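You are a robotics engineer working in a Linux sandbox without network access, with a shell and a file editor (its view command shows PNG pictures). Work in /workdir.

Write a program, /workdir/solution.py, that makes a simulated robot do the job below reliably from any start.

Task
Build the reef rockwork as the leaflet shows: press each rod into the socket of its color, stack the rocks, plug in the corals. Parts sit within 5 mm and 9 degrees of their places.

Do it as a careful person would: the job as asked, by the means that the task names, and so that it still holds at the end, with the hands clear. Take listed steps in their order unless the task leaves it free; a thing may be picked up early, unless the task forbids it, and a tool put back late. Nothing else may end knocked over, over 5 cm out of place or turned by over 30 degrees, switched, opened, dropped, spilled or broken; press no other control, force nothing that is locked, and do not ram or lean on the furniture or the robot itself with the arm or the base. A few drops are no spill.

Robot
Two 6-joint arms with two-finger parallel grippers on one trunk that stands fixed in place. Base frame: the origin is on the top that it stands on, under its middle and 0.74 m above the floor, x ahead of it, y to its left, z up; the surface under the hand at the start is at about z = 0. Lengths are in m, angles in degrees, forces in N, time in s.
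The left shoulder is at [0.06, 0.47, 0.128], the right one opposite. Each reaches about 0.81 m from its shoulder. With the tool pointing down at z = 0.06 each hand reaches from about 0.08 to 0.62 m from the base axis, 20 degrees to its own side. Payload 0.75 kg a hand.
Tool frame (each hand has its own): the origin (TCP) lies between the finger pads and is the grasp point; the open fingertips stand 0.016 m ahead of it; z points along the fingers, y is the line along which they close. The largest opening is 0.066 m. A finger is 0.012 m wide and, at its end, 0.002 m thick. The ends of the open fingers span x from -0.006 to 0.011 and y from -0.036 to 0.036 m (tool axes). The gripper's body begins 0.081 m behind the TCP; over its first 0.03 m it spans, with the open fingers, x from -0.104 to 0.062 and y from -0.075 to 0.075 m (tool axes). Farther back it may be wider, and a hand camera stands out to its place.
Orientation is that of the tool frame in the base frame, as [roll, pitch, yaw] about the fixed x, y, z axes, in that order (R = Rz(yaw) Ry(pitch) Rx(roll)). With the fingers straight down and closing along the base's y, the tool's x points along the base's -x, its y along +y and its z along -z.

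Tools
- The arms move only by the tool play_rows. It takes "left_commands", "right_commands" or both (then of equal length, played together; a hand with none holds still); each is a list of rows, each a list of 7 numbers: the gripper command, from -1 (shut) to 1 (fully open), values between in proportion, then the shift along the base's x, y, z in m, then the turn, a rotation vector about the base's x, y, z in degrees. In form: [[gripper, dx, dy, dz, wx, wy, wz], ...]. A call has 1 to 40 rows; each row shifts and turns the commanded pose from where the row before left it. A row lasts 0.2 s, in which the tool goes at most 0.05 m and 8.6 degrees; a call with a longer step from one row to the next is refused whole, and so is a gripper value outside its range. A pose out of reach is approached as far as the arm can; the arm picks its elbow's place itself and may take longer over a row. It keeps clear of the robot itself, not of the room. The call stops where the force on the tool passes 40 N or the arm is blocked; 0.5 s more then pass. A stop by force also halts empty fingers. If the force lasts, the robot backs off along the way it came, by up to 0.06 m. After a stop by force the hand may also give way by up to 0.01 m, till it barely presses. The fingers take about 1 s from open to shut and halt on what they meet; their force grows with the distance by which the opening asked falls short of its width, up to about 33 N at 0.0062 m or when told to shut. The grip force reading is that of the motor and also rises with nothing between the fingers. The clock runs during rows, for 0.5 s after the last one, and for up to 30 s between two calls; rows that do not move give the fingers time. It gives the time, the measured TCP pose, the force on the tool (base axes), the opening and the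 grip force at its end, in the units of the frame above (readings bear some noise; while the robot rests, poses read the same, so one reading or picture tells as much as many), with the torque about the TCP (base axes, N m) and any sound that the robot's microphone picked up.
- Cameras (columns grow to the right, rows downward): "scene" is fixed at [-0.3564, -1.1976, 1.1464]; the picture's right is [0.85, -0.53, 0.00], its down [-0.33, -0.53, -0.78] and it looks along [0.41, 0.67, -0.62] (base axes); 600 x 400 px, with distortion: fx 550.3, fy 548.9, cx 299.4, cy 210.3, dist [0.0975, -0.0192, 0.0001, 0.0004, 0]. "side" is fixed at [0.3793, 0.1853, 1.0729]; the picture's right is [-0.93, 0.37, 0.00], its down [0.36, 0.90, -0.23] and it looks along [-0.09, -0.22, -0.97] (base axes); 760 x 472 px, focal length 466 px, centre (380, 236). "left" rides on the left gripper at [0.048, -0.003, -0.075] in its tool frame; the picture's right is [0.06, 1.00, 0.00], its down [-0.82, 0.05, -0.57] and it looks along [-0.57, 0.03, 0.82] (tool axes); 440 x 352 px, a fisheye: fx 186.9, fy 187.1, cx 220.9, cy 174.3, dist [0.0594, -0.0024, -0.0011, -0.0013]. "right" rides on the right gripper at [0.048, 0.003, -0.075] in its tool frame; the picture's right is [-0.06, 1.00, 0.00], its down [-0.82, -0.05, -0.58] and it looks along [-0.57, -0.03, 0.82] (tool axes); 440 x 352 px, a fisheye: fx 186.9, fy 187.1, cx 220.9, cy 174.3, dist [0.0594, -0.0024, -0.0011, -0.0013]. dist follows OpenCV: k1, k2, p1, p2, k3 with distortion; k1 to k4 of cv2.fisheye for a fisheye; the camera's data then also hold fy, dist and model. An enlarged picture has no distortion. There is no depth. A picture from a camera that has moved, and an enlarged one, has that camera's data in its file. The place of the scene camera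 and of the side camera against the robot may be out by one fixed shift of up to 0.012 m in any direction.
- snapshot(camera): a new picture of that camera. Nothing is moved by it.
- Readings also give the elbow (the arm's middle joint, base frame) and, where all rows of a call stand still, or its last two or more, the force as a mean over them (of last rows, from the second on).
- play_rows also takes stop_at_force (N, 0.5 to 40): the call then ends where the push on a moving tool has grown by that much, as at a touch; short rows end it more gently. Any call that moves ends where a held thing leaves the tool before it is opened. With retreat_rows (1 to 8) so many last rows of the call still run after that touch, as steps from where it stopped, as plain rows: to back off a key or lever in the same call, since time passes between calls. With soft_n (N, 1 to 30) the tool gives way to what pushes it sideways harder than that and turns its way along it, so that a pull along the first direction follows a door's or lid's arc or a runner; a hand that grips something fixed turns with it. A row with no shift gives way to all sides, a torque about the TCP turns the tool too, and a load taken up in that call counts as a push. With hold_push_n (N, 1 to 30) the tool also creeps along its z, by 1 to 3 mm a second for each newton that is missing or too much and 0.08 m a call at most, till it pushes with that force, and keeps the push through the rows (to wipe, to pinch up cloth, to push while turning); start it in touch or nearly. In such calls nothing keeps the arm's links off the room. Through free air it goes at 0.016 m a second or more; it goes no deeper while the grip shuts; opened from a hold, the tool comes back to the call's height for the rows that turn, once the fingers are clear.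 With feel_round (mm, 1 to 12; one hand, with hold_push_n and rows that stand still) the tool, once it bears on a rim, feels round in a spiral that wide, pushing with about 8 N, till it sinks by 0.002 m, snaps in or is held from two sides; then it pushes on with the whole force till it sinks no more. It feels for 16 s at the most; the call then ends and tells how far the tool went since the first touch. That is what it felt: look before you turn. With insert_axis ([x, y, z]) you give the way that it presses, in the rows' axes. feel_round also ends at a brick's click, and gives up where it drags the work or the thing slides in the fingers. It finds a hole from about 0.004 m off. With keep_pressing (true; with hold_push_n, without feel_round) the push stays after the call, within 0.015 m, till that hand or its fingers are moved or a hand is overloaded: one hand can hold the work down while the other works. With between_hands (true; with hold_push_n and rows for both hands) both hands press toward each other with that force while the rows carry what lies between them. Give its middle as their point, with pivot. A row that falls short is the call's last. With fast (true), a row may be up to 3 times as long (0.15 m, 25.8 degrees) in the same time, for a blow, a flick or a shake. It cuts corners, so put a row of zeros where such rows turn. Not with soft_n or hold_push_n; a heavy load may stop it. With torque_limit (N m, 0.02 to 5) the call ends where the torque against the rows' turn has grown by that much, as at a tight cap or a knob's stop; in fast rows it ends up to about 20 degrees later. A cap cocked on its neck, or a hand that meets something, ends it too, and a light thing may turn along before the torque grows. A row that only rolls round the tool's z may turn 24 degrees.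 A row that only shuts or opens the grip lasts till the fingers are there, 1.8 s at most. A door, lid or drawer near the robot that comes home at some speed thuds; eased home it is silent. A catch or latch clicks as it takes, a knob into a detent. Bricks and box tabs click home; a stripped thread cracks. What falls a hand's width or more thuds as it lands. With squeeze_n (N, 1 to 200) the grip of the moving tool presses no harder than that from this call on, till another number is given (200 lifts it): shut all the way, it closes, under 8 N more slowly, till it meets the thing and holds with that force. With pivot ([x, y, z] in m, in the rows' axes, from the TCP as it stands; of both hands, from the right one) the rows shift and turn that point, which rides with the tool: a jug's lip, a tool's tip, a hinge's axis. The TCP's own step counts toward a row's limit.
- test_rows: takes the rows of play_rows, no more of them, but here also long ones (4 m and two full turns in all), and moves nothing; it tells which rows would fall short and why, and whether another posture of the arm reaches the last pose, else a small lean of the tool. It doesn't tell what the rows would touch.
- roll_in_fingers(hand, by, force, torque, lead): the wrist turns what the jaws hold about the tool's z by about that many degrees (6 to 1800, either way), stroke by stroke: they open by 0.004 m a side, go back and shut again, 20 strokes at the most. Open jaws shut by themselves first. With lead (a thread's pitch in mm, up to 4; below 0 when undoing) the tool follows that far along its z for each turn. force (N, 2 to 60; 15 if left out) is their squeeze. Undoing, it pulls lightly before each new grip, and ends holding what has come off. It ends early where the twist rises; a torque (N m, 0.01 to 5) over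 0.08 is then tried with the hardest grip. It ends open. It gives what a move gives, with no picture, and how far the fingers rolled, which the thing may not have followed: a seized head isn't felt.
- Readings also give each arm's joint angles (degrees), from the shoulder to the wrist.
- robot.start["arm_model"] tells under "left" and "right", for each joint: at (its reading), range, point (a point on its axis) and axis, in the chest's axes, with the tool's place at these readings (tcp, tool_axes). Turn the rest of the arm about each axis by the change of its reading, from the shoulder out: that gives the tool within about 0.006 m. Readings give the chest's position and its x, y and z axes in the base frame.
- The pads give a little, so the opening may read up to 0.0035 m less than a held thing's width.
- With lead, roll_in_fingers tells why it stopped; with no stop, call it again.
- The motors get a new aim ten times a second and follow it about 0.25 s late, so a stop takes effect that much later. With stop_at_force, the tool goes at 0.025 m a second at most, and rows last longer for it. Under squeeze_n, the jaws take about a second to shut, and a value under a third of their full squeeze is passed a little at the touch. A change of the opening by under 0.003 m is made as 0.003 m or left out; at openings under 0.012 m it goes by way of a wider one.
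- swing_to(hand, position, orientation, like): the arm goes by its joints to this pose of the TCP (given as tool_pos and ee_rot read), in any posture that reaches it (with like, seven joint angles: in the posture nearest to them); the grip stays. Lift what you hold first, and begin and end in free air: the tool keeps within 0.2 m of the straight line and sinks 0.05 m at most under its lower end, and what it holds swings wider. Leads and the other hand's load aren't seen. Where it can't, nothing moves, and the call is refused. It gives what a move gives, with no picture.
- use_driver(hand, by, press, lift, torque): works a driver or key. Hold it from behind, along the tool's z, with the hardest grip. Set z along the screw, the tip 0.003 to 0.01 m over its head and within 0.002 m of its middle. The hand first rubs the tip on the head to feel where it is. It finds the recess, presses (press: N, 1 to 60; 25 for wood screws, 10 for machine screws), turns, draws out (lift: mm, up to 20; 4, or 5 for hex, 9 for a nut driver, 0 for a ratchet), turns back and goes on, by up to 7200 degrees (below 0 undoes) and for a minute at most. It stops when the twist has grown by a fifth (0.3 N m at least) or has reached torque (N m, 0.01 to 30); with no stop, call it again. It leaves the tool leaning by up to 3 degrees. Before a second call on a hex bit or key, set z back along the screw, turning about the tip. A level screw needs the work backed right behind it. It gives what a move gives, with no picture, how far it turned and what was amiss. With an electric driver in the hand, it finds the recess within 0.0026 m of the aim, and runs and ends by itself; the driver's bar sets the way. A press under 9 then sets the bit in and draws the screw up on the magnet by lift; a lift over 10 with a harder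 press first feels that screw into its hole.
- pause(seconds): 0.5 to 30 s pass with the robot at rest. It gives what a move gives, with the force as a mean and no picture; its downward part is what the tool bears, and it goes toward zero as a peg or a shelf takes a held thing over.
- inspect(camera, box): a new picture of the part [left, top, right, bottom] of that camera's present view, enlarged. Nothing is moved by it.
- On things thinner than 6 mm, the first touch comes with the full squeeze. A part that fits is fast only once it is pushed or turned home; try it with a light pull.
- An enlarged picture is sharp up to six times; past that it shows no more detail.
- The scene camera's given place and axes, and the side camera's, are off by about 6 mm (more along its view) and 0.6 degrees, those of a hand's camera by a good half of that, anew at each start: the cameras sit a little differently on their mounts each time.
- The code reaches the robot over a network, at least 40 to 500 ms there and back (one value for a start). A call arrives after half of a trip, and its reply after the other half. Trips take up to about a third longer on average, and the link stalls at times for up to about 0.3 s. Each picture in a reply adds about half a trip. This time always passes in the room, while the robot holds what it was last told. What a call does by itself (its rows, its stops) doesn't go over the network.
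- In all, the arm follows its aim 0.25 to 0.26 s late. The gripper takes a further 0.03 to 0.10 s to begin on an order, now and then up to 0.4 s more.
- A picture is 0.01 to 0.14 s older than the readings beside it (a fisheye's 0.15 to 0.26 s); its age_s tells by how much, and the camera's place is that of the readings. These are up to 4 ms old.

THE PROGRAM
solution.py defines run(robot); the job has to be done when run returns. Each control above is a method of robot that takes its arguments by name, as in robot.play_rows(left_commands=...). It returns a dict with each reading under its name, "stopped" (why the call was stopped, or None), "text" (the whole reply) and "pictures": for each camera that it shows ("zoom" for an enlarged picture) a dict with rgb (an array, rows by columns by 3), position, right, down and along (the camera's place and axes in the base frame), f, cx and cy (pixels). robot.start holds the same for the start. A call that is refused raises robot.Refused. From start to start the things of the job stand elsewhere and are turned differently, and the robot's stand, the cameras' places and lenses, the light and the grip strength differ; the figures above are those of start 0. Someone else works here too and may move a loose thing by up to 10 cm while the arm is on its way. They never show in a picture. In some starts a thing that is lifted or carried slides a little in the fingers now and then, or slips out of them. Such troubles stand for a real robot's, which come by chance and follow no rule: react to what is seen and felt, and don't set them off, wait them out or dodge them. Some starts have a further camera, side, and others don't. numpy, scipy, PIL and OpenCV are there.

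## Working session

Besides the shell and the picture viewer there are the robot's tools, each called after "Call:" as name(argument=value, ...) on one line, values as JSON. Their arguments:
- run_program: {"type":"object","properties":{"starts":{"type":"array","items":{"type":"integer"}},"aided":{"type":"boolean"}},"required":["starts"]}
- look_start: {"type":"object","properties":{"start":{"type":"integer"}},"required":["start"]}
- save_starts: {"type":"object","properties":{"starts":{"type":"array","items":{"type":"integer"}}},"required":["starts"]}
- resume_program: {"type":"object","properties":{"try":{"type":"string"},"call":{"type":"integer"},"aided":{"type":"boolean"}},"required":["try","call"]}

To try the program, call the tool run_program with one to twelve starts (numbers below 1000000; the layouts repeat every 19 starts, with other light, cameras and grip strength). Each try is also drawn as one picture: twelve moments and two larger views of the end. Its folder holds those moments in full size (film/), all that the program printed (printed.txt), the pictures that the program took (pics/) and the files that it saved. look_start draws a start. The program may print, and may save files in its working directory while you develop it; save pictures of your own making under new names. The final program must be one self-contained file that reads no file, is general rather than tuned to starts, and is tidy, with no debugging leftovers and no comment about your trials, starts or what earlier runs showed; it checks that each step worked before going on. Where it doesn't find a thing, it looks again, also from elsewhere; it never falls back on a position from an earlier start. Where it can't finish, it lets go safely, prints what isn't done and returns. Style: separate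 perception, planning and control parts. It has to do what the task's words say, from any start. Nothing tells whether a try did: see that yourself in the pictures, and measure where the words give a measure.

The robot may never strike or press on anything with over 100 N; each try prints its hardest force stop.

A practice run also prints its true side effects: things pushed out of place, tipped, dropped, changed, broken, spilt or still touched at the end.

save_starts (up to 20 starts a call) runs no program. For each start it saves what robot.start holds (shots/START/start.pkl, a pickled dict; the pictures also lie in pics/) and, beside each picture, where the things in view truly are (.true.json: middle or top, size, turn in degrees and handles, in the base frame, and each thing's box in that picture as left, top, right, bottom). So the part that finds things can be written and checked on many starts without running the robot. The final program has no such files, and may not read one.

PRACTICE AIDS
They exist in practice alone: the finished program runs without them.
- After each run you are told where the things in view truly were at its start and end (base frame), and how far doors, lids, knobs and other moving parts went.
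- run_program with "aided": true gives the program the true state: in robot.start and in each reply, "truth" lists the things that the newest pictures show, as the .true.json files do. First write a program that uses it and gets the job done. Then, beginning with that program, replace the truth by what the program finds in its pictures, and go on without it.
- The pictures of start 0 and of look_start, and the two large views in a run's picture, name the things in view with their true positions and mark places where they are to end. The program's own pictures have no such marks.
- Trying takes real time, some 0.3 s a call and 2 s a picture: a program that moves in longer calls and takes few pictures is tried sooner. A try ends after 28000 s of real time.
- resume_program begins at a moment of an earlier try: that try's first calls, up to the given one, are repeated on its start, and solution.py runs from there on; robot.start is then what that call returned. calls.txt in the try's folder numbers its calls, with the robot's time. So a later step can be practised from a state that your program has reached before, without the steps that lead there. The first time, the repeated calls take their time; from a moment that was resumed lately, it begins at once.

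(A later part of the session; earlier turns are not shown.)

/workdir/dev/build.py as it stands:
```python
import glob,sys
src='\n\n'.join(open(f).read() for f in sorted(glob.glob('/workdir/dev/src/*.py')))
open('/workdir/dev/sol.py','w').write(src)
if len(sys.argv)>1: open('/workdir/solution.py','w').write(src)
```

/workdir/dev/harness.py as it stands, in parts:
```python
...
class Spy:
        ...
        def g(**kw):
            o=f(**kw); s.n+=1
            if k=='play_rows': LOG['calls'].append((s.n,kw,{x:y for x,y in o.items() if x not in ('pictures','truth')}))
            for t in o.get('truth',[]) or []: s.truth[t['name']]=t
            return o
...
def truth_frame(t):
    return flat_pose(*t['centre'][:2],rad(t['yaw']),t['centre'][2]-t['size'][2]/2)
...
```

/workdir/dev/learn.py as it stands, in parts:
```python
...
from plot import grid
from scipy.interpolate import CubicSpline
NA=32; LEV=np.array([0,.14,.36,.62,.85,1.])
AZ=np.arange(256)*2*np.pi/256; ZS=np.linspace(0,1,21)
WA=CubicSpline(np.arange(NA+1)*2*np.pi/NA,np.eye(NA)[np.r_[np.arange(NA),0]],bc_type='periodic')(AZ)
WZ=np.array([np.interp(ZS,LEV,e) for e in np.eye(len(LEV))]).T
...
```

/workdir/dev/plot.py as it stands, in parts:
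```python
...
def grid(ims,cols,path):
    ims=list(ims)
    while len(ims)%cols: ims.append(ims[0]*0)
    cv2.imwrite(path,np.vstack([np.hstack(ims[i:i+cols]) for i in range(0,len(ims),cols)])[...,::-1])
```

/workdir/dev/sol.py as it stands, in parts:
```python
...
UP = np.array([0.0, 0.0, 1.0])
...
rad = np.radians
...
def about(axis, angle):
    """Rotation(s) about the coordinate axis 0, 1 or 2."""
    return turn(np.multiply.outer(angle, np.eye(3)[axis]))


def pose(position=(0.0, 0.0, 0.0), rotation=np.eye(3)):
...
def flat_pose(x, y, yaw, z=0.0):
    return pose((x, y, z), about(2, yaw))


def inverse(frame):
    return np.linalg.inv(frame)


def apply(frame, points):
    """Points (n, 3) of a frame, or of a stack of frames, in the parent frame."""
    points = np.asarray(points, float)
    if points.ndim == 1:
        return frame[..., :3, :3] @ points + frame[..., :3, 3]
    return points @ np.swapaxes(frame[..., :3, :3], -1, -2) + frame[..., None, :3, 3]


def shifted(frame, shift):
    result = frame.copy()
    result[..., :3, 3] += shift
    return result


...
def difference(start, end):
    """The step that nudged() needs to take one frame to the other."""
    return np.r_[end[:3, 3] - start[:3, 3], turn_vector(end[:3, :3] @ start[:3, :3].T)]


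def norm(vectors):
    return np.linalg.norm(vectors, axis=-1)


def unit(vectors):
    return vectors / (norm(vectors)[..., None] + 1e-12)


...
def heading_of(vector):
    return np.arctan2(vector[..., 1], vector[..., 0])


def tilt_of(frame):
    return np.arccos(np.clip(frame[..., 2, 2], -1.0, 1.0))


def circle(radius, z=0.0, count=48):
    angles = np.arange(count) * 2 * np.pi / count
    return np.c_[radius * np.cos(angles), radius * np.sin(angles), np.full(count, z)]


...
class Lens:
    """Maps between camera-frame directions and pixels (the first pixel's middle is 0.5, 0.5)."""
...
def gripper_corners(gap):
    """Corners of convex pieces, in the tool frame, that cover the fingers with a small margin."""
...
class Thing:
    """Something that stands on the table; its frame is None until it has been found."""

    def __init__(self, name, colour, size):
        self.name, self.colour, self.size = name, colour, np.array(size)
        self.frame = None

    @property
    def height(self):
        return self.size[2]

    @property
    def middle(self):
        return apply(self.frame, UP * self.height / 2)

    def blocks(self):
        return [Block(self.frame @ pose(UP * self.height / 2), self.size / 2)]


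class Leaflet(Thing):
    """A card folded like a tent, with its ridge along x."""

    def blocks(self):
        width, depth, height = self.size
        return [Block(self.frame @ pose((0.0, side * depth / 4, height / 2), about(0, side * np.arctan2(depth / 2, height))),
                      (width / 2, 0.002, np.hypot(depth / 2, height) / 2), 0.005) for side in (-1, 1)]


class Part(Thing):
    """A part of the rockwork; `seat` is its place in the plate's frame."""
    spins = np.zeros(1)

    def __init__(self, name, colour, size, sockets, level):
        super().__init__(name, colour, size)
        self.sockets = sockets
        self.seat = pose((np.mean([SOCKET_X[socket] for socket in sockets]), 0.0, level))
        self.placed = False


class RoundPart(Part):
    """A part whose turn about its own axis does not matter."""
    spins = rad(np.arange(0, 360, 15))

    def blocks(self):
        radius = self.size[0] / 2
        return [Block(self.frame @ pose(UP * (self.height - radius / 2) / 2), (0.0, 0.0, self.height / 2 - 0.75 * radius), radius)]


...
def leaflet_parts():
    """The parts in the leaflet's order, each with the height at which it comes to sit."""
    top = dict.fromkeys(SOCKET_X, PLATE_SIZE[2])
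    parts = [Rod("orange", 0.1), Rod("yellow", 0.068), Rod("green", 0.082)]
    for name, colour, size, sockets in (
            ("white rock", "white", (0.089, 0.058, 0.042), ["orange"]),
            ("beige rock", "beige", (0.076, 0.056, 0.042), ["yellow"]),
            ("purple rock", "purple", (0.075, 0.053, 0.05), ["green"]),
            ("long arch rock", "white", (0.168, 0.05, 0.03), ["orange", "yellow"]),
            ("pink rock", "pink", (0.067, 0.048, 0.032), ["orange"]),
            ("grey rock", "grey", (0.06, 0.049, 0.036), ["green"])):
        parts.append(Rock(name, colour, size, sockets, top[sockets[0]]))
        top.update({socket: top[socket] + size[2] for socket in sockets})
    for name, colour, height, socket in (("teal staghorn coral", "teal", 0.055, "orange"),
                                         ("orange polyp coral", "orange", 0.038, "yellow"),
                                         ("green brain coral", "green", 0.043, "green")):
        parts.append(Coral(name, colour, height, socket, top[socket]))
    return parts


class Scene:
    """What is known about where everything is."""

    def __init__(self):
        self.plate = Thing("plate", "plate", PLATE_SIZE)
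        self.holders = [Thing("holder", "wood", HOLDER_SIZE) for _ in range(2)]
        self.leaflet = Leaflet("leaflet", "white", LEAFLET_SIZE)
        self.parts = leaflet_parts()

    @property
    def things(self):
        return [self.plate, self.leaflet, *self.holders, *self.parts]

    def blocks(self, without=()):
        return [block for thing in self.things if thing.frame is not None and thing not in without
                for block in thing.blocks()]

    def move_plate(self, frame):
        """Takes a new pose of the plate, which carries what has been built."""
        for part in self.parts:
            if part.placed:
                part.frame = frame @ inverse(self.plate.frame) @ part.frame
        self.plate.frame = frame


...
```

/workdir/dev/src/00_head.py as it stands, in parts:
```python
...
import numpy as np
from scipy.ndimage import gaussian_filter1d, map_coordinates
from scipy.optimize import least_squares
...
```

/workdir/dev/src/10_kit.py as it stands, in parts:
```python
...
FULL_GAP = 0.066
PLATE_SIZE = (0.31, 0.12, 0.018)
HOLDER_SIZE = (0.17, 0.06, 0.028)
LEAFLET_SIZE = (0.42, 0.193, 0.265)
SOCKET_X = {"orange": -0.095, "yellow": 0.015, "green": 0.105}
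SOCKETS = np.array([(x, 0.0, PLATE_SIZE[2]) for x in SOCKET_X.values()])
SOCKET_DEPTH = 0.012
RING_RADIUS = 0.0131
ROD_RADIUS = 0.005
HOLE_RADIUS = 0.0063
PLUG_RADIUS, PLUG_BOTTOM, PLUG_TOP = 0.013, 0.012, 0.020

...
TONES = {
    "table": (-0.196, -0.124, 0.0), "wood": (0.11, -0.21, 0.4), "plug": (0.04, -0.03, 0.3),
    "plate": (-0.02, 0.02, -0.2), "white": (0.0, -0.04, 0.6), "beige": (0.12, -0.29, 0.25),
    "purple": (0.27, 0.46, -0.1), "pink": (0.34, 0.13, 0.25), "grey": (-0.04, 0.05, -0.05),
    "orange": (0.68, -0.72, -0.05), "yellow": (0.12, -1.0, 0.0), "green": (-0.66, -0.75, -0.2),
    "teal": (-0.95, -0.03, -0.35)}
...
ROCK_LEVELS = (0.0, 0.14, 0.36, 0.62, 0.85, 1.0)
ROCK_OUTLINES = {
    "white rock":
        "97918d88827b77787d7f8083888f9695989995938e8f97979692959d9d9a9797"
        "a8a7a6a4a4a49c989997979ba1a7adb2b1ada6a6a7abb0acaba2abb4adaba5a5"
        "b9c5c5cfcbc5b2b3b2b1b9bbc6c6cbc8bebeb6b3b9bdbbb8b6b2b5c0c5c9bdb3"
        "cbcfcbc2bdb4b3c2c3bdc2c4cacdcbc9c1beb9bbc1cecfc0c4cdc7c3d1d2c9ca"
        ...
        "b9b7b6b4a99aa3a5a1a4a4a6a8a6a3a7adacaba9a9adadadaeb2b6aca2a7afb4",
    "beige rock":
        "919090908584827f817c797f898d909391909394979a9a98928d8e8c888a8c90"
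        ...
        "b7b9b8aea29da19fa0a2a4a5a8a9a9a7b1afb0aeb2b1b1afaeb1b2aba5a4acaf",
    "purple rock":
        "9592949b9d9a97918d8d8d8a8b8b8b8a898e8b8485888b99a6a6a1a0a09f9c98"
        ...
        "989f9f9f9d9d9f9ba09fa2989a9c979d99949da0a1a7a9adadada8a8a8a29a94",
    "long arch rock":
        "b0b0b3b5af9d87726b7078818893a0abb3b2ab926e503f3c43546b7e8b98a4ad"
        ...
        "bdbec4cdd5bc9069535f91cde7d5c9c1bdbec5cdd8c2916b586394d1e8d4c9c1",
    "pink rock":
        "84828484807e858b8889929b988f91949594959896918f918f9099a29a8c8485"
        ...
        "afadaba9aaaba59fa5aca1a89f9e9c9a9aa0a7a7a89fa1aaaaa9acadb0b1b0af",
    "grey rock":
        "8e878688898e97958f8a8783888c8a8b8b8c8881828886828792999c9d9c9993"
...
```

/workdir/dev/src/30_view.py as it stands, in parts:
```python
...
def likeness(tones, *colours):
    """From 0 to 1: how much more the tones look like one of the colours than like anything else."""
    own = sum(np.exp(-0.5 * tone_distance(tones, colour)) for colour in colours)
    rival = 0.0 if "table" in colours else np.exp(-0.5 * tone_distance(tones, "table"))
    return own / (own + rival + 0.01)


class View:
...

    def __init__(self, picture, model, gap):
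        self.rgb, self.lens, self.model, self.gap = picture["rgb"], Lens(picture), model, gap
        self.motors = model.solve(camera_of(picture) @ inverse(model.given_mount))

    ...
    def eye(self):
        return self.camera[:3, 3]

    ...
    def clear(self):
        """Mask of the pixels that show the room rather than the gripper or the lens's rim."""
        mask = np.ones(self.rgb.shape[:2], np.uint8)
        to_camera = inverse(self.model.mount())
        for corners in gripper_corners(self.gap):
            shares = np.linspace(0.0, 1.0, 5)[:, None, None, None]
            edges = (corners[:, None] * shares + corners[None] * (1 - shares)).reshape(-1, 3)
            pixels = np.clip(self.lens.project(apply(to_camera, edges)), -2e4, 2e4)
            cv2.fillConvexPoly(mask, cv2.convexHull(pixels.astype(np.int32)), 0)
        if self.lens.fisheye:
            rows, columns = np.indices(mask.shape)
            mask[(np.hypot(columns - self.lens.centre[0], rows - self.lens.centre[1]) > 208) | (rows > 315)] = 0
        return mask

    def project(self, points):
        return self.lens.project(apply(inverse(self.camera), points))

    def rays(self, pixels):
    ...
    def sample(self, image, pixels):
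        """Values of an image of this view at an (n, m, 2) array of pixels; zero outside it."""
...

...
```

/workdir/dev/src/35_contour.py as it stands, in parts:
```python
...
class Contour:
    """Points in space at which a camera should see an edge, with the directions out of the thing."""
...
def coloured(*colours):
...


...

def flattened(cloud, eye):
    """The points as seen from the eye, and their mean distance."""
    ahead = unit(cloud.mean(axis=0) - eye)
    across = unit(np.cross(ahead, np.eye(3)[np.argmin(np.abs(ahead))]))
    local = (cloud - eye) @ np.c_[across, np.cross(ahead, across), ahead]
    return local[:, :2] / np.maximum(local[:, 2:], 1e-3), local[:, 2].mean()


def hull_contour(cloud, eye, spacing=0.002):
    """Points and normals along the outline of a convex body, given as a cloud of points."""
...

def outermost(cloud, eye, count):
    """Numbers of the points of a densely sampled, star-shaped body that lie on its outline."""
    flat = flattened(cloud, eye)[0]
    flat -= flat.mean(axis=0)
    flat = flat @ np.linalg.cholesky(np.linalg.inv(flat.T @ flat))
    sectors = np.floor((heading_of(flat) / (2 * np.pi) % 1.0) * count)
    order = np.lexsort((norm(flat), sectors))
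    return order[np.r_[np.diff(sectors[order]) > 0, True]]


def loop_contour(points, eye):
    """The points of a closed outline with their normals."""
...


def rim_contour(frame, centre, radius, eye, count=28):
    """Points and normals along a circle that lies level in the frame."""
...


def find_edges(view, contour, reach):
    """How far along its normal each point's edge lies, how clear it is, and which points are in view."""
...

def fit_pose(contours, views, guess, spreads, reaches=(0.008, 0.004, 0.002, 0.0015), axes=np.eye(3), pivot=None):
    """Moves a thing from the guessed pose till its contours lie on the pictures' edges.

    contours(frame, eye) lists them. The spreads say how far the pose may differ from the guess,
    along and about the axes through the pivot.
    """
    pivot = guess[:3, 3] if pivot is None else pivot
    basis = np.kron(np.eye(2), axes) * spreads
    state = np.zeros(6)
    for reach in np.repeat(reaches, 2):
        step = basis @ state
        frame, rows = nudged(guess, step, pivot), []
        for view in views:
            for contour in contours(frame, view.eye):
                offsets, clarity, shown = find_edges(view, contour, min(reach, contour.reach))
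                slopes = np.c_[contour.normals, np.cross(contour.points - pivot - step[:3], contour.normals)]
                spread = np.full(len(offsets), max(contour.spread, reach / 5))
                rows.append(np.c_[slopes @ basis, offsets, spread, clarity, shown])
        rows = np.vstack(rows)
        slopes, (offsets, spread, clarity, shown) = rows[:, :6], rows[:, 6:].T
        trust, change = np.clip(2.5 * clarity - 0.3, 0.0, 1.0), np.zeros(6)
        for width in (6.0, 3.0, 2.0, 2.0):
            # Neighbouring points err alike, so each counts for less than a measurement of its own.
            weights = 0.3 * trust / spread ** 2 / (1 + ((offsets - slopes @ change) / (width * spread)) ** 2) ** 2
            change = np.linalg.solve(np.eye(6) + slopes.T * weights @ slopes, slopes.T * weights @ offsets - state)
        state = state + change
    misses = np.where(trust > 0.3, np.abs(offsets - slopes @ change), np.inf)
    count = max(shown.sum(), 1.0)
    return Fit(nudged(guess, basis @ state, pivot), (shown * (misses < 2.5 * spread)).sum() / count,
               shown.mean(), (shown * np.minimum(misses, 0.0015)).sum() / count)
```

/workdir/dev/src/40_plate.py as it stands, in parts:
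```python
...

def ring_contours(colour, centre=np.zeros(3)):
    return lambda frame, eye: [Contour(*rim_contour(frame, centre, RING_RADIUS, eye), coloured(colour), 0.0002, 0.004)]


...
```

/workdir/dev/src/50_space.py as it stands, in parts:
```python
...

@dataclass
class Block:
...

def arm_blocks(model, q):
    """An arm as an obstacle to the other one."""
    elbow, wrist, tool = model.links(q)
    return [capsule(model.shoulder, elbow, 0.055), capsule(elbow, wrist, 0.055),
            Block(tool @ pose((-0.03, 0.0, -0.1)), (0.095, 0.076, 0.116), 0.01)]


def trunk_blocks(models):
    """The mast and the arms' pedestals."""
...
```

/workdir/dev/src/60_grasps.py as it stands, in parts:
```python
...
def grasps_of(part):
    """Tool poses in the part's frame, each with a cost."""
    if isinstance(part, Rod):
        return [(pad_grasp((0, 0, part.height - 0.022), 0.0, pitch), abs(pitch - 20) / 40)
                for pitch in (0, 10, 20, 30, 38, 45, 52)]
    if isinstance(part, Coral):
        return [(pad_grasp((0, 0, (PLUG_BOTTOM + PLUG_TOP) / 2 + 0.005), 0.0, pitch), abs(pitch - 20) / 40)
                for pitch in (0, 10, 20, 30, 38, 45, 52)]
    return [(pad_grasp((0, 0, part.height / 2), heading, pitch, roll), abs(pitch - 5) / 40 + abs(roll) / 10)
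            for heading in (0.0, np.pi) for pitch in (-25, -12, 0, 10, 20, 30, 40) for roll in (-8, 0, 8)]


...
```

View /tmp/a.png

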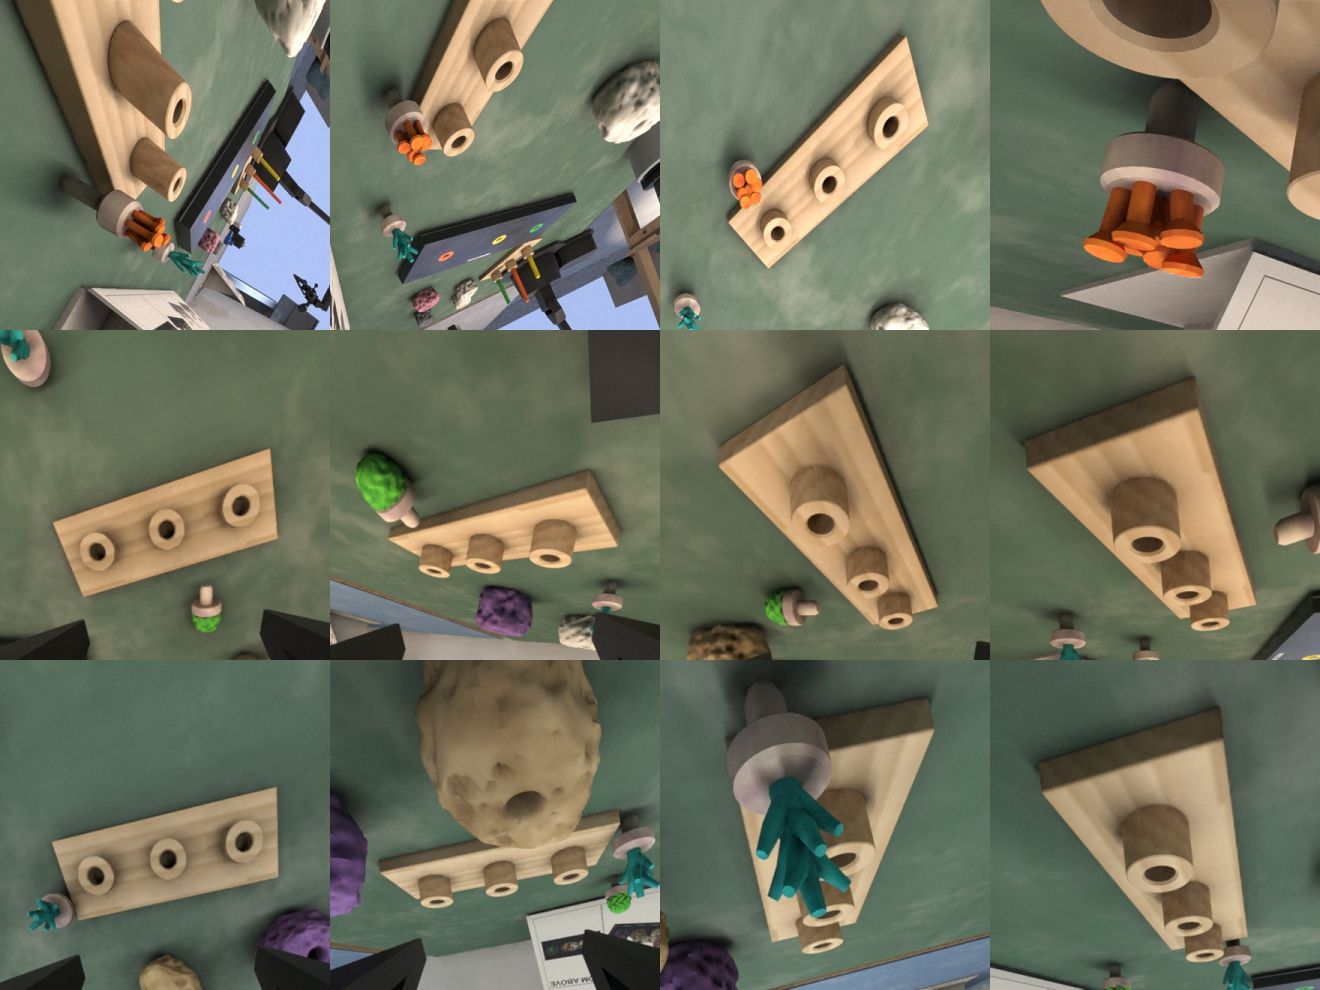

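```bash
cd /workdir/dev; cat > src/22_block.py <<'E'
@dataclass
class Block:
    """A box of the given half sizes, grown by a radius."""
    frame: np.ndarray
    half: tuple
    radius: float = 0.0

    def local(self, points):
        return (points - self.frame[:3, 3]) @ self.frame[:3, :3]

    def distance(self, points):
        excess = np.abs(self.local(points)) - self.half
        return norm(np.maximum(excess, 0.0)) + np.minimum(excess.max(axis=-1), 0.0) - self.radius

    def hides(self, points, eye):
        """Whether the lines of sight to the points pass through the block, taken with sharp corners."""
        start, half = self.local(points), np.add(self.half, self.radius)
        crossings = (np.array([-half, half])[:, None] - start) / (self.local(eye) - start + 1e-12)
        enter, leave = crossings.min(axis=0).max(axis=1), crossings.max(axis=0).min(axis=1)
        return (enter < leave) & (leave > 0) & (enter < 1)

    def corners(self):
        half = np.add(self.half, self.radius)
        return apply(self.frame, box_corners(-half, half))


def capsule(start, end, radius):
    start, end = np.asarray(start, float), np.asarray(end, float)
    rotation = Rotation.align_vectors([end - start], [UP])[0].as_matrix()
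    return Block(pose((start + end) / 2, rotation), (0.0, 0.0, norm(end - start) / 2), radius)


def box_corners(low, high):
    return np.array(list(itertools.product(*zip(low, high))))


def lathe(*profile, count=32):
    """Points on a body of revolution, from pairs of radius and height."""
    return np.vstack([circle(radius, z, count) for radius, z in profile])
E
cat > src/28_parts.py <<'E'
# =============================================================================
# The things of the job. A thing's frame lies in the middle of its underside.
# =============================================================================

class Thing:
    """Something that stands on the table; its frame is None until it has been found."""
    placed = False

    def __init__(self, name, colour, size):
        self.name, self.colour, self.size = name, colour, np.array(size)
        self.frame = None
        self.cloud = box_corners(self.size * (-0.5, -0.5, 0.0), self.size * (0.5, 0.5, 1.0))

    @property
    def height(self):
        return self.size[2]

    @property
    def middle(self):
        return apply(self.frame, UP * self.height / 2)

    def patches(self):
        """The convex pieces by whose colours it is recognised."""
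        return [(self.cloud, self.colour)]

    def contours(self, frame, eye):
        return [Contour(*hull_contour(apply(frame, self.cloud), eye, 0.004), coloured(self.colour), 0.0005)]

    def blocks(self):
        return [Block(self.frame @ pose(UP * self.height / 2), self.size / 2)]

    def postures(self, upright=False):
        """The frames in which it can lie at the origin of a level top."""
        return self.turned(np.eye(3), np.pi)

    def turned(self, rotation, span=2 * np.pi):
        cloud = self.cloud @ rotation.T
        middle = np.r_[(rotation @ UP)[:2] * self.height / 2, cloud[:, 2].min()]
        step = min(rad(15), 0.012 / norm((cloud - middle)[:, :2]).max())
        return [flat_pose(0.0, 0.0, yaw) @ pose(-middle, rotation) for yaw in np.arange(0.0, span, step)]


class Plate(Thing):
    def patches(self):
        return super().patches() + [(socket + lathe((RING_RADIUS, -0.001), (RING_RADIUS, 0.001)), colour)
                                    for socket, colour in zip(SOCKETS, SOCKET_X)]

    def contours(self, frame, eye):
        return super().contours(frame, eye) + [
            ring_contour(frame, socket, colour, eye) for socket, colour in zip(SOCKETS, SOCKET_X)]

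    def postures(self, upright=False):
        return self.turned(np.eye(3))


class Holder(Thing):
    """A wooden slab with three collars."""

    def blocks(self):
        return super().blocks() + [Block(self.frame @ pose((x, 0.0, COLLAR_TOP / 2)), (0.003, 0.003, COLLAR_TOP / 2 - 0.009), 0.009)
                                   for x in COLLAR_X]


class Leaflet(Thing):
    """A card folded like a tent, with its ridge along x."""

    def __init__(self):
        super().__init__("leaflet", "white", LEAFLET_SIZE)
        self.cloud[self.cloud[:, 2] > 0, 1] *= 0.02

    def blocks(self):
        width, depth, height = self.size
        lean = np.arctan2(depth / 2, height)
        return [Block(self.frame @ pose((0.0, side * depth / 4, height / 2), about(0, side * lean)),
                      (width / 2, 0.002, np.hypot(depth / 2, height) / 2), 0.005) for side in (-1, 1)]


class Part(Thing):
    """A part of the rockwork; `seat` is its place in the plate's frame."""
    spins = np.zeros(1)

    def __init__(self, name, colour, size, sockets, level):
        super().__init__(name, colour, size)
        self.sockets = sockets
        self.seat = pose((np.mean([SOCKET_X[socket] for socket in sockets]), 0.0, level))


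class RoundPart(Part):
    """A part whose turn about its own axis does not matter."""
    spins = rad(np.arange(0, 360, 15))


class Rod(RoundPart):
    opening = 0.036

    def __init__(self, colour, length):
        super().__init__(colour + " rod", colour, (2 * ROD_RADIUS, 2 * ROD_RADIUS, length), [colour],
                         PLATE_SIZE[2] - SOCKET_DEPTH)
        self.cloud = lathe((ROD_RADIUS - 0.0015, 0.0), (ROD_RADIUS, 0.002),
                           (ROD_RADIUS, length - 0.002), (ROD_RADIUS - 0.0015, length))
        self.spheres = np.array([(0.0, 0.0, z, ROD_RADIUS) for z in np.linspace(ROD_RADIUS, length, 10)])

    def contours(self, frame, eye):
        return [Contour(*hull_contour(apply(frame, self.cloud), eye, 0.0015), coloured(self.colour), 0.00025)]

    def blocks(self):
        return [Block(self.frame @ pose(UP * self.height / 2), (0.0, 0.0, self.height / 2 - 0.003), ROD_RADIUS)]

    def postures(self, upright=False):
        return [pose()] + ([] if upright else self.turned(about(1, np.pi / 2), np.pi))


class Coral(RoundPart):
    """A stem, a disc and a crown, whose outline is given as pairs of radius and height."""
    opening = 0.046

    def __init__(self, name, colour, crown, socket, rock_top):
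        super().__init__(name, colour, (2 * DISC_RADIUS, 2 * DISC_RADIUS, crown[-1][1]), [socket], rock_top - DISC_BOTTOM)
        self.stem = lathe((ROD_RADIUS - 0.0015, 0.0), (ROD_RADIUS, 0.003), (ROD_RADIUS, DISC_BOTTOM))
        self.disc = lathe((DISC_RADIUS - 0.001, DISC_BOTTOM), (DISC_RADIUS, DISC_BOTTOM + 0.001),
                          (DISC_RADIUS, DISC_TOP - 0.001), (DISC_RADIUS - 0.001, DISC_TOP))
        self.crown = lathe(*crown, count=16)
        self.cloud = np.vstack([self.stem, self.disc, self.crown])
        self.spheres = np.array([(0.0, 0.0, 0.005, 0.005), (0.0, 0.0, 0.022, 0.013), (0.0, 0.0, self.height - 0.012, 0.013)])

    def patches(self):
        return [(self.crown, self.colour), (self.disc, "plug")]

    def contours(self, frame, eye):
        pieces = [apply(frame, piece) for piece in (self.stem, self.disc, self.crown)]
        looks = ((coloured("plug"), 0.00025, 0.001), (coloured("plug"), 0.00025, 0.001), (coloured(self.colour), 0.002, 0.004))
        contours = []
        for piece, (inside, spread, spacing) in zip(pieces, looks):
            points, normals = hull_contour(piece, eye, spacing)
            free = ~np.any([covered(points + 0.0007 * normals, other, eye) for other in pieces if other is not piece], axis=0)
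            contours.append(Contour(points[free], normals[free], inside, spread))
        return contours

    def blocks(self):
        middle = (DISC_BOTTOM + self.height) / 2
        return [Block(self.frame @ pose(UP * DISC_BOTTOM / 2), (0.0, 0.0, DISC_BOTTOM / 2 - 0.004), ROD_RADIUS),
                Block(self.frame @ pose(UP * middle), (0.005, 0.005, middle - DISC_BOTTOM - 0.008), 0.008)]

    def postures(self, upright=False):
        return [pose()] + ([] if upright else self.turned(about(1, rad(95))) + self.turned(about(1, rad(55))))


class Rock(Part):
    opening = FULL_GAP

    def __init__(self, name, colour, size, sockets, level):
        super().__init__(name, colour, size, sockets, level)
        self.holes = np.array([(SOCKET_X[socket] - self.seat[0, 3], 0.0, self.height) for socket in sockets])
        table = np.frombuffer(bytes.fromhex(ROCK_OUTLINES[name]), np.uint8).reshape(len(ROCK_LEVELS), -1) / 200
        rings = CubicSpline(np.linspace(0, 1, table.shape[1] + 1), np.c_[table, table[:, 0]], axis=1,
                            bc_type="periodic")(np.arange(256) / 256)
        levels = np.linspace(0.0, 1.0, 21)
        radii = np.array([np.interp(levels, ROCK_LEVELS, column) for column in rings.T]).T
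        surface = (radii[..., None] * circle(0.5, count=256) + levels[:, None, None] * UP) * self.size
        self.surface, self.cloud = surface.reshape(-1, 3), surface[::4, ::8].reshape(-1, 3)
        radius = min(self.size[1:]) / 2
        self.spheres = np.array([(x, y, self.height / 2, radius)
                                 for x in np.linspace(-1, 1, 7) * (self.size[0] / 2 - radius)
                                 for y in np.array([-1, 1]) * (self.size[1] / 2 - radius)])

    def contours(self, frame, eye):
        surface = apply(frame, self.surface)
        contours = [Contour(*loop_contour(surface[outermost(surface, eye, 110)], eye), coloured(self.colour), 0.0004)]
        facing = unit(eye - frame[:3, 3]) @ frame[:3, 2]
        for hole in self.holes if abs(facing) > 0.6 else ():
            contours.append(Contour(*rim_contour(frame, hole * (1, 1, facing > 0), HOLE_RADIUS, eye), dark, 0.0004, 0.004))
        return contours

    def blocks(self):
        return [Block(self.frame @ pose(UP * self.height / 2), self.size / 2 - 0.014, 0.014)]

    def postures(self, upright=False):
        return [frame for roll in ((0,) if upright else (0, 90, 180, 270)) for frame in self.turned(about(0, rad(roll)))]


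def leaflet_parts():
    """The parts in the leaflet's order, each with the height at which it comes to sit."""
    top = dict.fromkeys(SOCKET_X, PLATE_SIZE[2])
    parts = [Rod("orange", 0.1), Rod("yellow", 0.068), Rod("green", 0.082)]
    for name, colour, size, sockets in (
            ("white rock", "white", (0.089, 0.058, 0.042), ["orange"]),
            ("beige rock", "beige", (0.076, 0.056, 0.042), ["yellow"]),
            ("purple rock", "purple", (0.075, 0.053, 0.05), ["green"]),
            ("long arch rock", "white", (0.168, 0.05, 0.03), ["orange", "yellow"]),
            ("pink rock", "pink", (0.067, 0.048, 0.032), ["orange"]),
            ("grey rock", "grey", (0.06, 0.049, 0.036), ["green"])):
        parts.append(Rock(name, colour, size, sockets, top[sockets[0]]))
        top.update({socket: top[socket] + size[2] for socket in sockets})
    for name, colour, crown, socket in (
            ("teal staghorn coral", "teal", ((0.005, DISC_TOP), (0.011, 0.042), (0.004, 0.055)), "orange"),
            ("orange polyp coral", "orange", ((0.0105, DISC_TOP), (0.0125, 0.033), (0.008, 0.038)), "yellow"),
            ("green brain coral", "green",
             ((0.0122, DISC_TOP), (0.0124, 0.026), (0.0105, 0.034), (0.0065, 0.0405), (0.002, 0.043)), "green")):
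        parts.append(Coral(name, colour, crown, socket, top[socket]))
    return parts


class Scene:
    """What is known about where everything is."""

    def __init__(self):
        self.plate = Plate("plate", "plate", PLATE_SIZE)
        self.holders = [Holder("holder", "wood", HOLDER_SIZE) for _ in range(2)]
        self.leaflet = Leaflet()
        self.parts = leaflet_parts()

    @property
    def things(self):
        """Everything, the larger things before the smaller ones of like colours."""
        return [self.plate, self.leaflet, *self.holders, *sorted(self.parts, key=lambda part: -part.size.max())]

    def known(self, without=()):
        return [thing for thing in self.things if thing.frame is not None and thing not in without]

    def blocks(self, without=()):
        return [block for thing in self.known(without) for block in thing.blocks()]

    def ground(self, points):
        """The height of what a part would stand on at these points."""
        heights = np.zeros(points.shape[:-1])
        for thing in [self.plate, *self.holders]:
            if thing.frame is not None:
                inside = np.all(np.abs(apply(inverse(thing.frame), points)[..., :2]) < thing.size[:2] / 2, axis=-1)
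                heights[inside] = thing.height
        return heights

    def move_plate(self, frame):
        """Takes a new pose of the plate, which carries what has been built."""
        for part in self.parts:
            if part.placed:
                part.frame = frame @ inverse(self.plate.frame) @ part.frame
        self.plate.frame = frame
E
python3 - <<'E'
def sub(f,a,b):
    s=open('src/'+f).read(); assert a in s,(f,a); open('src/'+f,'w').write(s.replace(a,b))
sub('00_head.py','from scipy.ndimage import gaussian_filter1d, map_coordinates','from scipy.interpolate import CubicSpline\nfrom scipy.ndimage import gaussian_filter1d')
sub('10_kit.py','HOLDER_SIZE = (0.17, 0.06, 0.028)','HOLDER_SIZE = (0.17, 0.06, 0.01)\nCOLLAR_X, COLLAR_TOP = (-0.055, 0.0, 0.055), 0.028')
sub('10_kit.py','PLUG_RADIUS, PLUG_BOTTOM, PLUG_TOP','DISC_RADIUS, DISC_BOTTOM, DISC_TOP')
sub('60_grasps.py','(PLUG_BOTTOM + PLUG_TOP)','(DISC_BOTTOM + DISC_TOP)')
s=open('src/50_space.py').read(); a=s.index('@dataclass'); b=s.index('def arm_blocks'); open('src/50_space.py','w').write(s[:a]+s[b:])
sub('40_plate.py','''def ring_contours(colour, centre=np.zeros(3)):
    return lambda frame, eye: [Contour(*rim_contour(frame, centre, RING_RADIUS, eye), coloured(colour), 0.0002, 0.004)]
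''','''def ring_contour(frame, centre, colour, eye):
    return Contour(*rim_contour(frame, centre, RING_RADIUS, eye), coloured(colour), 0.0002, 0.004)


def ring_contours(colour):
    return lambda frame, eye: [ring_contour(frame, np.zeros(3), colour, eye)]
''')
sub('30_view.py','''    def __init__(self, picture, model, gap):
        self.rgb, self.lens, self.model, self.gap = picture["rgb"], Lens(picture), model, gap
''','''    screens = ()  # blocks that were in the way when it was taken

    def __init__(self, picture, model, gap):
        self.rgb, self.lens, self.model, self.gap = picture["rgb"], Lens(picture), model, gap
''')
s=open('src/30_view.py').read(); a=s.index('        mask = np.ones(self.rgb.shape[:2], np.uint8)'); b=s.index('        if self.lens.fisheye:')
s=s[:a]+'''        mask = 1 - self.silhouette([apply(self.tool, corners) for corners in gripper_corners(self.gap)])
'''+s[b:]
s=s.replace('''    def project(self, points):
        return self.lens.project(apply(inverse(self.camera), points))
''','''    def silhouette(self, clouds):
        """Mask of the pixels that convex bodies cover."""
        mask = np.zeros(self.rgb.shape[:2], np.uint8)
        shares = np.linspace(0.0, 1.0, 7)[:, None, None, None]
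        for cloud in clouds:
            if len(cloud) <= 8:  # the lens bends long edges
                cloud = (cloud[:, None] * shares + cloud[None] * (1 - shares)).reshape(-1, 3)
            local = apply(inverse(self.camera), cloud)
            local = local[unit(local)[:, 2] > 0.05]
            if len(local):
                cv2.fillConvexPoly(mask, cv2.convexHull(np.clip(self.lens.project(local), -2e4, 2e4).astype(np.int32)), 1)
        return mask

    def project(self, points):
        return self.lens.project(apply(inverse(self.camera), points))

    def grain(self, point):
        """The size of a pixel at a point."""
        return norm(point - self.eye) / self.lens.focal[0]
''')
open('src/30_view.py','w').write(s)
s=open('src/35_contour.py').read()
s=s.replace('''def flattened(cloud, eye):
    """The points as seen from the eye, and their mean distance."""
    ahead = unit(cloud.mean(axis=0) - eye)''','''def flattened(cloud, eye):
    """The points as seen from the eye, and their mean distance."""
    ahead = unit(unit(cloud - eye).mean(axis=0))''')
s=s.replace('''def outermost(''','''def covered(points, cloud, eye):
    """Which points appear within the outline of a convex body."""
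    flat = flattened(np.vstack([points, cloud]), eye)[0].astype(np.float32) * 1000
    hull = cv2.convexHull(flat[len(points):])
    return np.array([cv2.pointPolygonTest(hull, point.tolist(), False) > 0 for point in flat[:len(points)]])


def outermost(''')
s=s.replace('''def fit_pose(contours, views, guess, spreads, reaches=(0.008, 0.004, 0.002, 0.0015), axes=np.eye(3), pivot=None):''','''def fit_pose(contours, views, guess, spreads, reaches=(0.008, 0.004, 0.002, 0.0015), axes=np.eye(3), pivot=None, blocks=()):''')
s=s.replace('''    along and about the axes through the pivot.
''','''    along and about the axes through the pivot. The blocks may hide some of the thing.
''')
a=s.index('        for view in views:\n            for contour in contours'); b=s.index('        rows = np.vstack(rows)')
s=s[:a]+'''        for view in views:
            sought = max(reach, 2.2 * view.grain(frame[:3, 3]))
            for contour in contours(frame, view.eye):
                if len(contour.points) == 0:
                    continue
                offsets, clarity, shown = find_edges(view, contour, min(sought, contour.reach))
                for block in (*blocks, *view.screens):
                    shown &= ~block.hides(contour.points + 0.001 * contour.normals, view.eye)
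                slopes = np.c_[contour.normals, np.cross(contour.points - pivot - step[:3], contour.normals)]
                spread = np.full(len(offsets), max(contour.spread, sought / 5))
                rows.append(np.c_[slopes @ basis, offsets, spread, clarity * shown, shown])
'''+s[b:]
open('src/35_contour.py','w').write(s)
E
cat > src/45_search.py <<'E'
# =============================================================================
# Perception: searching the table for a thing
# =============================================================================

TABLE_AREA = ((-0.12, -0.72), (0.82, 0.72))


def area_round(point, half):
    return point[:2] - half, point[:2] + half


def section(cloud, height):
    """Points that span the level cut through a convex body."""
    low, high = cloud[cloud[:, 2] <= height, None], cloud[None, cloud[:, 2] > height]
    return (low + (high - low) * (height - low[..., 2:]) / (high - low)[..., 2:]).reshape(-1, 3)[:, :2]


def contrast_kernel(points, cell):
    """Takes the mean within the points' hull less the mean of a band round it."""
    half = int((np.abs(points).max() + 0.014) / cell) + 1
    inner = np.zeros((2 * half + 1, 2 * half + 1), np.uint8)
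    cv2.fillConvexPoly(inner, cv2.convexHull(((points[:, ::-1] / cell + half) * 16).astype(np.int32)), 1, shift=4)
    away = cv2.distanceTransform(1 - inner, cv2.DIST_L2, 5) * cell
    band = (away > 0.003) & (away < 0.013)
    return (inner / inner.sum() - band / band.sum()).astype(np.float32)


class Search:
    """Lays several views onto level planes over an area, and finds where they agree on a thing."""

    def __init__(self, thing, views, scene, area=TABLE_AREA):
        self.thing, self.views, self.layers, self.likes = thing, views, {}, {}
        self.cell = 0.004 if np.ptp(area, axis=0).max() > 0.25 else 0.002
        axes = [np.arange(low, high, self.cell) for low, high in zip(*area)]
        self.grid = np.stack(np.meshgrid(*axes, [0.0], indexing="ij"), axis=-1)[:, :, 0]
        if isinstance(thing, Part):
            self.grid[..., 2] = scene.ground(self.grid)
        self.unexplained = [self._unexplained(view, scene.known([thing])) for view in views]

    def _unexplained(self, view, others):
        """Mask of the pixels that show neither the robot nor a known thing that might be mistaken."""
        taken = view.silhouette([block.corners() for block in view.screens])
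        for other in others:
            for cloud, colour in other.patches():
                alike = np.abs(np.subtract(TONES[colour], TONES[self.thing.colour])[:2]).max() < 0.2
                if alike or isinstance(other, Leaflet):
                    taken |= cv2.dilate(view.silhouette([apply(other.frame, cloud)]), None, iterations=2)
        return view.clear * (1 - taken)

    def _layer(self, colour, height):
        """How much the plane at this height shows the colour, on average over the views."""
        if colour not in self.likes:
            self.likes[colour] = [likeness(view.tones, colour) * mask for view, mask in zip(self.views, self.unexplained)]
        if (colour, height) not in self.layers:
            points, total, weights = self.grid + height * UP, 0.1 * 0.15, 0.15
            for view, like, mask in zip(self.views, self.likes[colour], self.unexplained):
                pixels, steepness = view.project(points), np.maximum(unit(view.eye - points)[..., 2], 0.0) ** 2
                total, weights = total + steepness * view.sample(like, pixels), weights + steepness * view.sample(mask, pixels)
            self.layers[colour, height] = (total / weights).astype(np.float32)
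        return self.layers[colour, height]

    def _scores(self, posture):
        total, weights = 0.0, 0.0
        for cloud, colour in self.thing.patches():
            cloud = apply(posture, cloud)
            low, span = cloud[:, 2].min(), np.ptp(cloud[:, 2])
            shares = (0.5,) if span < 0.012 else (0.25, 0.9) if span < 0.06 else (0.35, 0.65, 0.95)
            weight = (1.0 if colour == self.thing.colour else 0.35) / len(shares)
            for height in low + span * np.array(shares):
                layer = self._layer(colour, round(height, 3))
                total += weight * cv2.filter2D(layer, -1, contrast_kernel(section(cloud, height), self.cell))
                weights += weight
        return total / weights

    def proposals(self, postures, places=2):
        """Scores and frames: for each posture its best few places, the best of all first."""
        found = []
        for posture in postures:
            scores = self._scores(posture)
            for _ in range(places):
                spot = self.grid[np.unravel_index(np.argmax(scores), scores.shape)]
                found.append((scores.max(), shifted(posture, spot)))
                scores[norm(self.grid - spot) < 0.04] = -1.0
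        return sorted(found, key=lambda each: -each[0])
E
python3 build.py; cat > t.py <<'E'
from harness import *
import time
for r in sys.argv[1:]:
    L=pickle.load(open(f'/workdir/runs/{r}/log.pkl','rb')); V=L['survey']; T=L['truth0']; del L
    models=[V[0].model,V[-1].model]
    for v in V: v.screens=trunk_blocks(models)
    sc=Scene(); out=[]; t0=time.time()
    for th in sc.things:
        pr=Search(th,V,sc).proposals(th.postures(not isinstance(th,Coral)))
        s,f=pr[0]; th.frame=f; m=th.middle
        names={'plate':['rock base plate'],'holder':['rod holder','frag holder']}.get(th.name,[th.name])
        t=min((T[n] for n in names if n in T),key=lambda t:norm(t['centre'][:2]-m[:2]))
        s2=max([x for x,g in pr if norm(g[:2,3]-f[:2,3])>.04]+[0])
        out.append('%s %.2f/%.2f %d %d %d'%(th.name[:8],s,s2,norm(m[:2]-t['centre'][:2])*1e3,(np.degrees(heading_of(f[:3,0]))-t['yaw']+90)%180-90,np.degrees(tilt_of(f))))
    print(r,round(time.time()-t0),' | '.join(out))
E
python3 t.py 017_start38 017_start61 017_start82 016_start334
```

```text
017_start38 23 plate 0.72/0.27 2 0 0 | leaflet 0.14/0.13 694 88 0 | holder 0.77/0.74 5 -3 0 | holder 0.74/0.50 5 -1 0 | long arc 0.56/0.40 1 -1 0 | orange r 0.56/0.20 5 -85 0 | white ro 0.50/0.35 0 -4 0 | green ro 0.60/0.29 4 -85 0 | beige ro 0.63/0.40 2 -7 0 | purple r 0.60/0.25 4 -3 0 | yellow r 0.55/0.13 6 -85 0 | pink roc 0.70/0.12 2 -4 0 | grey roc 0.62/0.28 4 -16 0 | teal sta 0.44/0.27 4 -28 0 | green br 0.52/0.46 3 60 55 | orange p 0.55/0.29 5 71 0
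017_start61 20 plate 0.68/0.26 4 -2 0 | leaflet 0.14/0.13 938 -5 0 | holder 0.73/0.73 2 0 0 | holder 0.73/0.49 6 0 0 | long arc 0.64/0.44 6 0 0 | orange r 0.53/0.29 6 -76 0 | white ro 0.63/0.36 4 3 0 | green ro 0.60/0.21 5 -76 0 | beige ro 0.62/0.42 2 1 0 | purple r 0.67/0.16 3 4 0 | yellow r 0.59/0.18 4 -76 0 | pink roc 0.61/0.11 5 -1 0 | grey roc 0.59/0.30 6 7 0 | teal sta 0.41/0.26 3 -11 0 | green br 0.43/0.13 4 -7 0 | orange p 0.55/0.35 3 2 0
017_start82 18 plate 0.71/0.26 4 -2 0 | leaflet 0.14/0.14 743 -80 0 | holder 0.77/0.73 6 0 0 | holder 0.73/0.51 2 1 0 | long arc 0.66/0.45 1 1 0 | orange r 0.54/0.17 2 -60 0 | white ro 0.59/0.38 6 -1 0 | green ro 0.58/0.34 2 -60 0 | beige ro 0.64/0.35 7 -1 0 | purple r 0.62/0.19 5 6 0 | yellow r 0.58/0.11 2 -60 0 | pink roc 0.65/0.12 1 0 0 | grey roc 0.62/0.27 1 0 0 | teal sta 0.44/0.28 8 -17 0 | green br 0.49/0.13 7 -68 0 | orange p 0.53/0.22 7 19 0
016_start334 21 plate 0.71/0.27 5 0 0 | leaflet 0.14/0.14 694 -24 0 | holder 0.78/0.72 4 1 0 | holder 0.72/0.49 8 0 0 | long arc 0.64/0.42 10 3 0 | orange r 0.50/0.16 6 -76 0 | white ro 0.47/0.38 6 0 0 | green ro 0.51/0.31 7 -76 0 | beige ro 0.61/0.41 3 -2 0 | purple r 0.64/0.22 0 -1 0 | yellow r 0.62/0.16 8 -76 0 | pink roc 0.65/0.12 6 14 0 | grey roc 0.64/0.30 9 -16 0 | teal sta 0.42/0.29 8 1 0 | green br 0.48/0.15 2 1 0 | orange p 0.58/0.32 5 -73 0
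```

```bash
cd /workdir/dev; python3 - <<'E'
def sub(f,a,b):
    s=open('src/'+f).read(); assert a in s,(f,a); open('src/'+f,'w').write(s.replace(a,b))
sub('28_parts.py','''        self.cloud[self.cloud[:, 2] > 0, 1] *= 0.02
''','''        self.footprint = self.cloud * (1.0, 1.0, 0.02)
        self.cloud[self.cloud[:, 2] > 0, 1] *= 0.02

    def patches(self):
        return [(self.footprint, self.colour)]
''')
sub('45_search.py','''        taken = view.silhouette([block.corners() for block in view.screens])
        for other in others:
            for cloud, colour in other.patches():
                alike = np.abs(np.subtract(TONES[colour], TONES[self.thing.colour])[:2]).max() < 0.2
                if alike or isinstance(other, Leaflet):
                    taken |= cv2.dilate(view.silhouette([apply(other.frame, cloud)]), None, iterations=2)
        return view.clear * (1 - taken)
''','''        clouds = [block.corners() for block in view.screens]
        clouds += [apply(other.frame, other.cloud) for other in others if isinstance(other, Leaflet)]
        clouds += [apply(other.frame, cloud) for other in others for cloud, colour in other.patches()
                   if np.abs(np.subtract(TONES[colour], TONES[self.thing.colour])[:2]).max() < 0.2]
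        return view.clear * (1 - cv2.dilate(view.silhouette(clouds), None, iterations=2))
''')
E
python3 build.py; cat > t.py <<'E'
from harness import *
from plot import grid
import time
ims=[]
for r in sys.argv[1:]:
    L=pickle.load(open(f'/workdir/runs/{r}/log.pkl','rb')); V=L['survey']; T=L['truth0']; del L
    models=[V[0].model,V[-1].model]
    for v in V: v.screens=trunk_blocks(models)
    sc=Scene(); out=[]; t0=time.time()
    for th in sc.things[:2]:
        S=Search(th,V,sc); pr=S.proposals(th.postures(not isinstance(th,Coral)))
        s,f=pr[0]; th.frame=f; m=th.middle
        names={'plate':['rock base plate'],'holder':['rod holder','frag holder']}.get(th.name,[th.name])
        t=min((T[n] for n in names if n in T),key=lambda t:norm(t['centre'][:2]-m[:2]))
        s2=max([x for x,g in pr if norm(g[:2,3]-f[:2,3])>.04]+[0])
        fit=fit_pose(th.contours,V,f,(.02,.02,.003,.005,.005,.1),(.02,.01,.005,.003))
        out.append('%s %.2f/%.2f %d %d %d'%(th.name[:8],s,s2,norm(m[:2]-t['centre'][:2])*1e3,(np.degrees(heading_of(f[:3,0]))-t['yaw']+90)%180-90,np.degrees(tilt_of(f))))
        print(difference(truth_frame(t),fit.frame)[:3]*1e3,np.degrees(heading_of(fit.frame[:3,0]))-t['yaw'],fit.agreement)
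    ims+=[np.uint8(255*np.repeat(l[::-1,::-1,None],3,2)) for l in (list(S.layers.values())[0],S._layer('table',0.))]
    print(r,round(time.time()-t0),' | '.join(out))
grid(ims,4,'/tmp/a.png')
E
python3 t.py 017_start38 017_start61 017_start82 016_start334
```

```text
[ 3.47 -0.3  -1.  ] 0.40819908550189155 0.7117852975495916
[4.43 0.95 2.05] 180.1980032719773 0.7574334898278561
017_start38 6 plate 0.72/0.27 2 0 0 | leaflet 0.46/0.37 2 0 0
[ 5.58  0.55 -1.65] -0.14202497961998972 0.6656751933372992
[-400.05  852.92   17.4 ] 84.79348215884642 0.28719723183391005
017_start61 6 plate 0.68/0.26 4 -2 0 | leaflet 0.46/0.45 943 85 0
[-3.38 -0.87 -1.29] -0.5084654859567763 0.7147992810065907
[-4.59 -3.61  1.6 ] 179.65576092895657 0.7040737893927748
017_start82 6 plate 0.71/0.26 4 -2 0 | leaflet 0.44/0.36 5 0 0
[-2.97  3.25 -1.33] 0.3260856104934078 0.6859504132231405
[-3.18  8.3  -1.28] 180.48951193180903 0.7666666666666667
016_start334 6 plate 0.71/0.27 5 0 0 | leaflet 0.45/0.37 10 0 0
```

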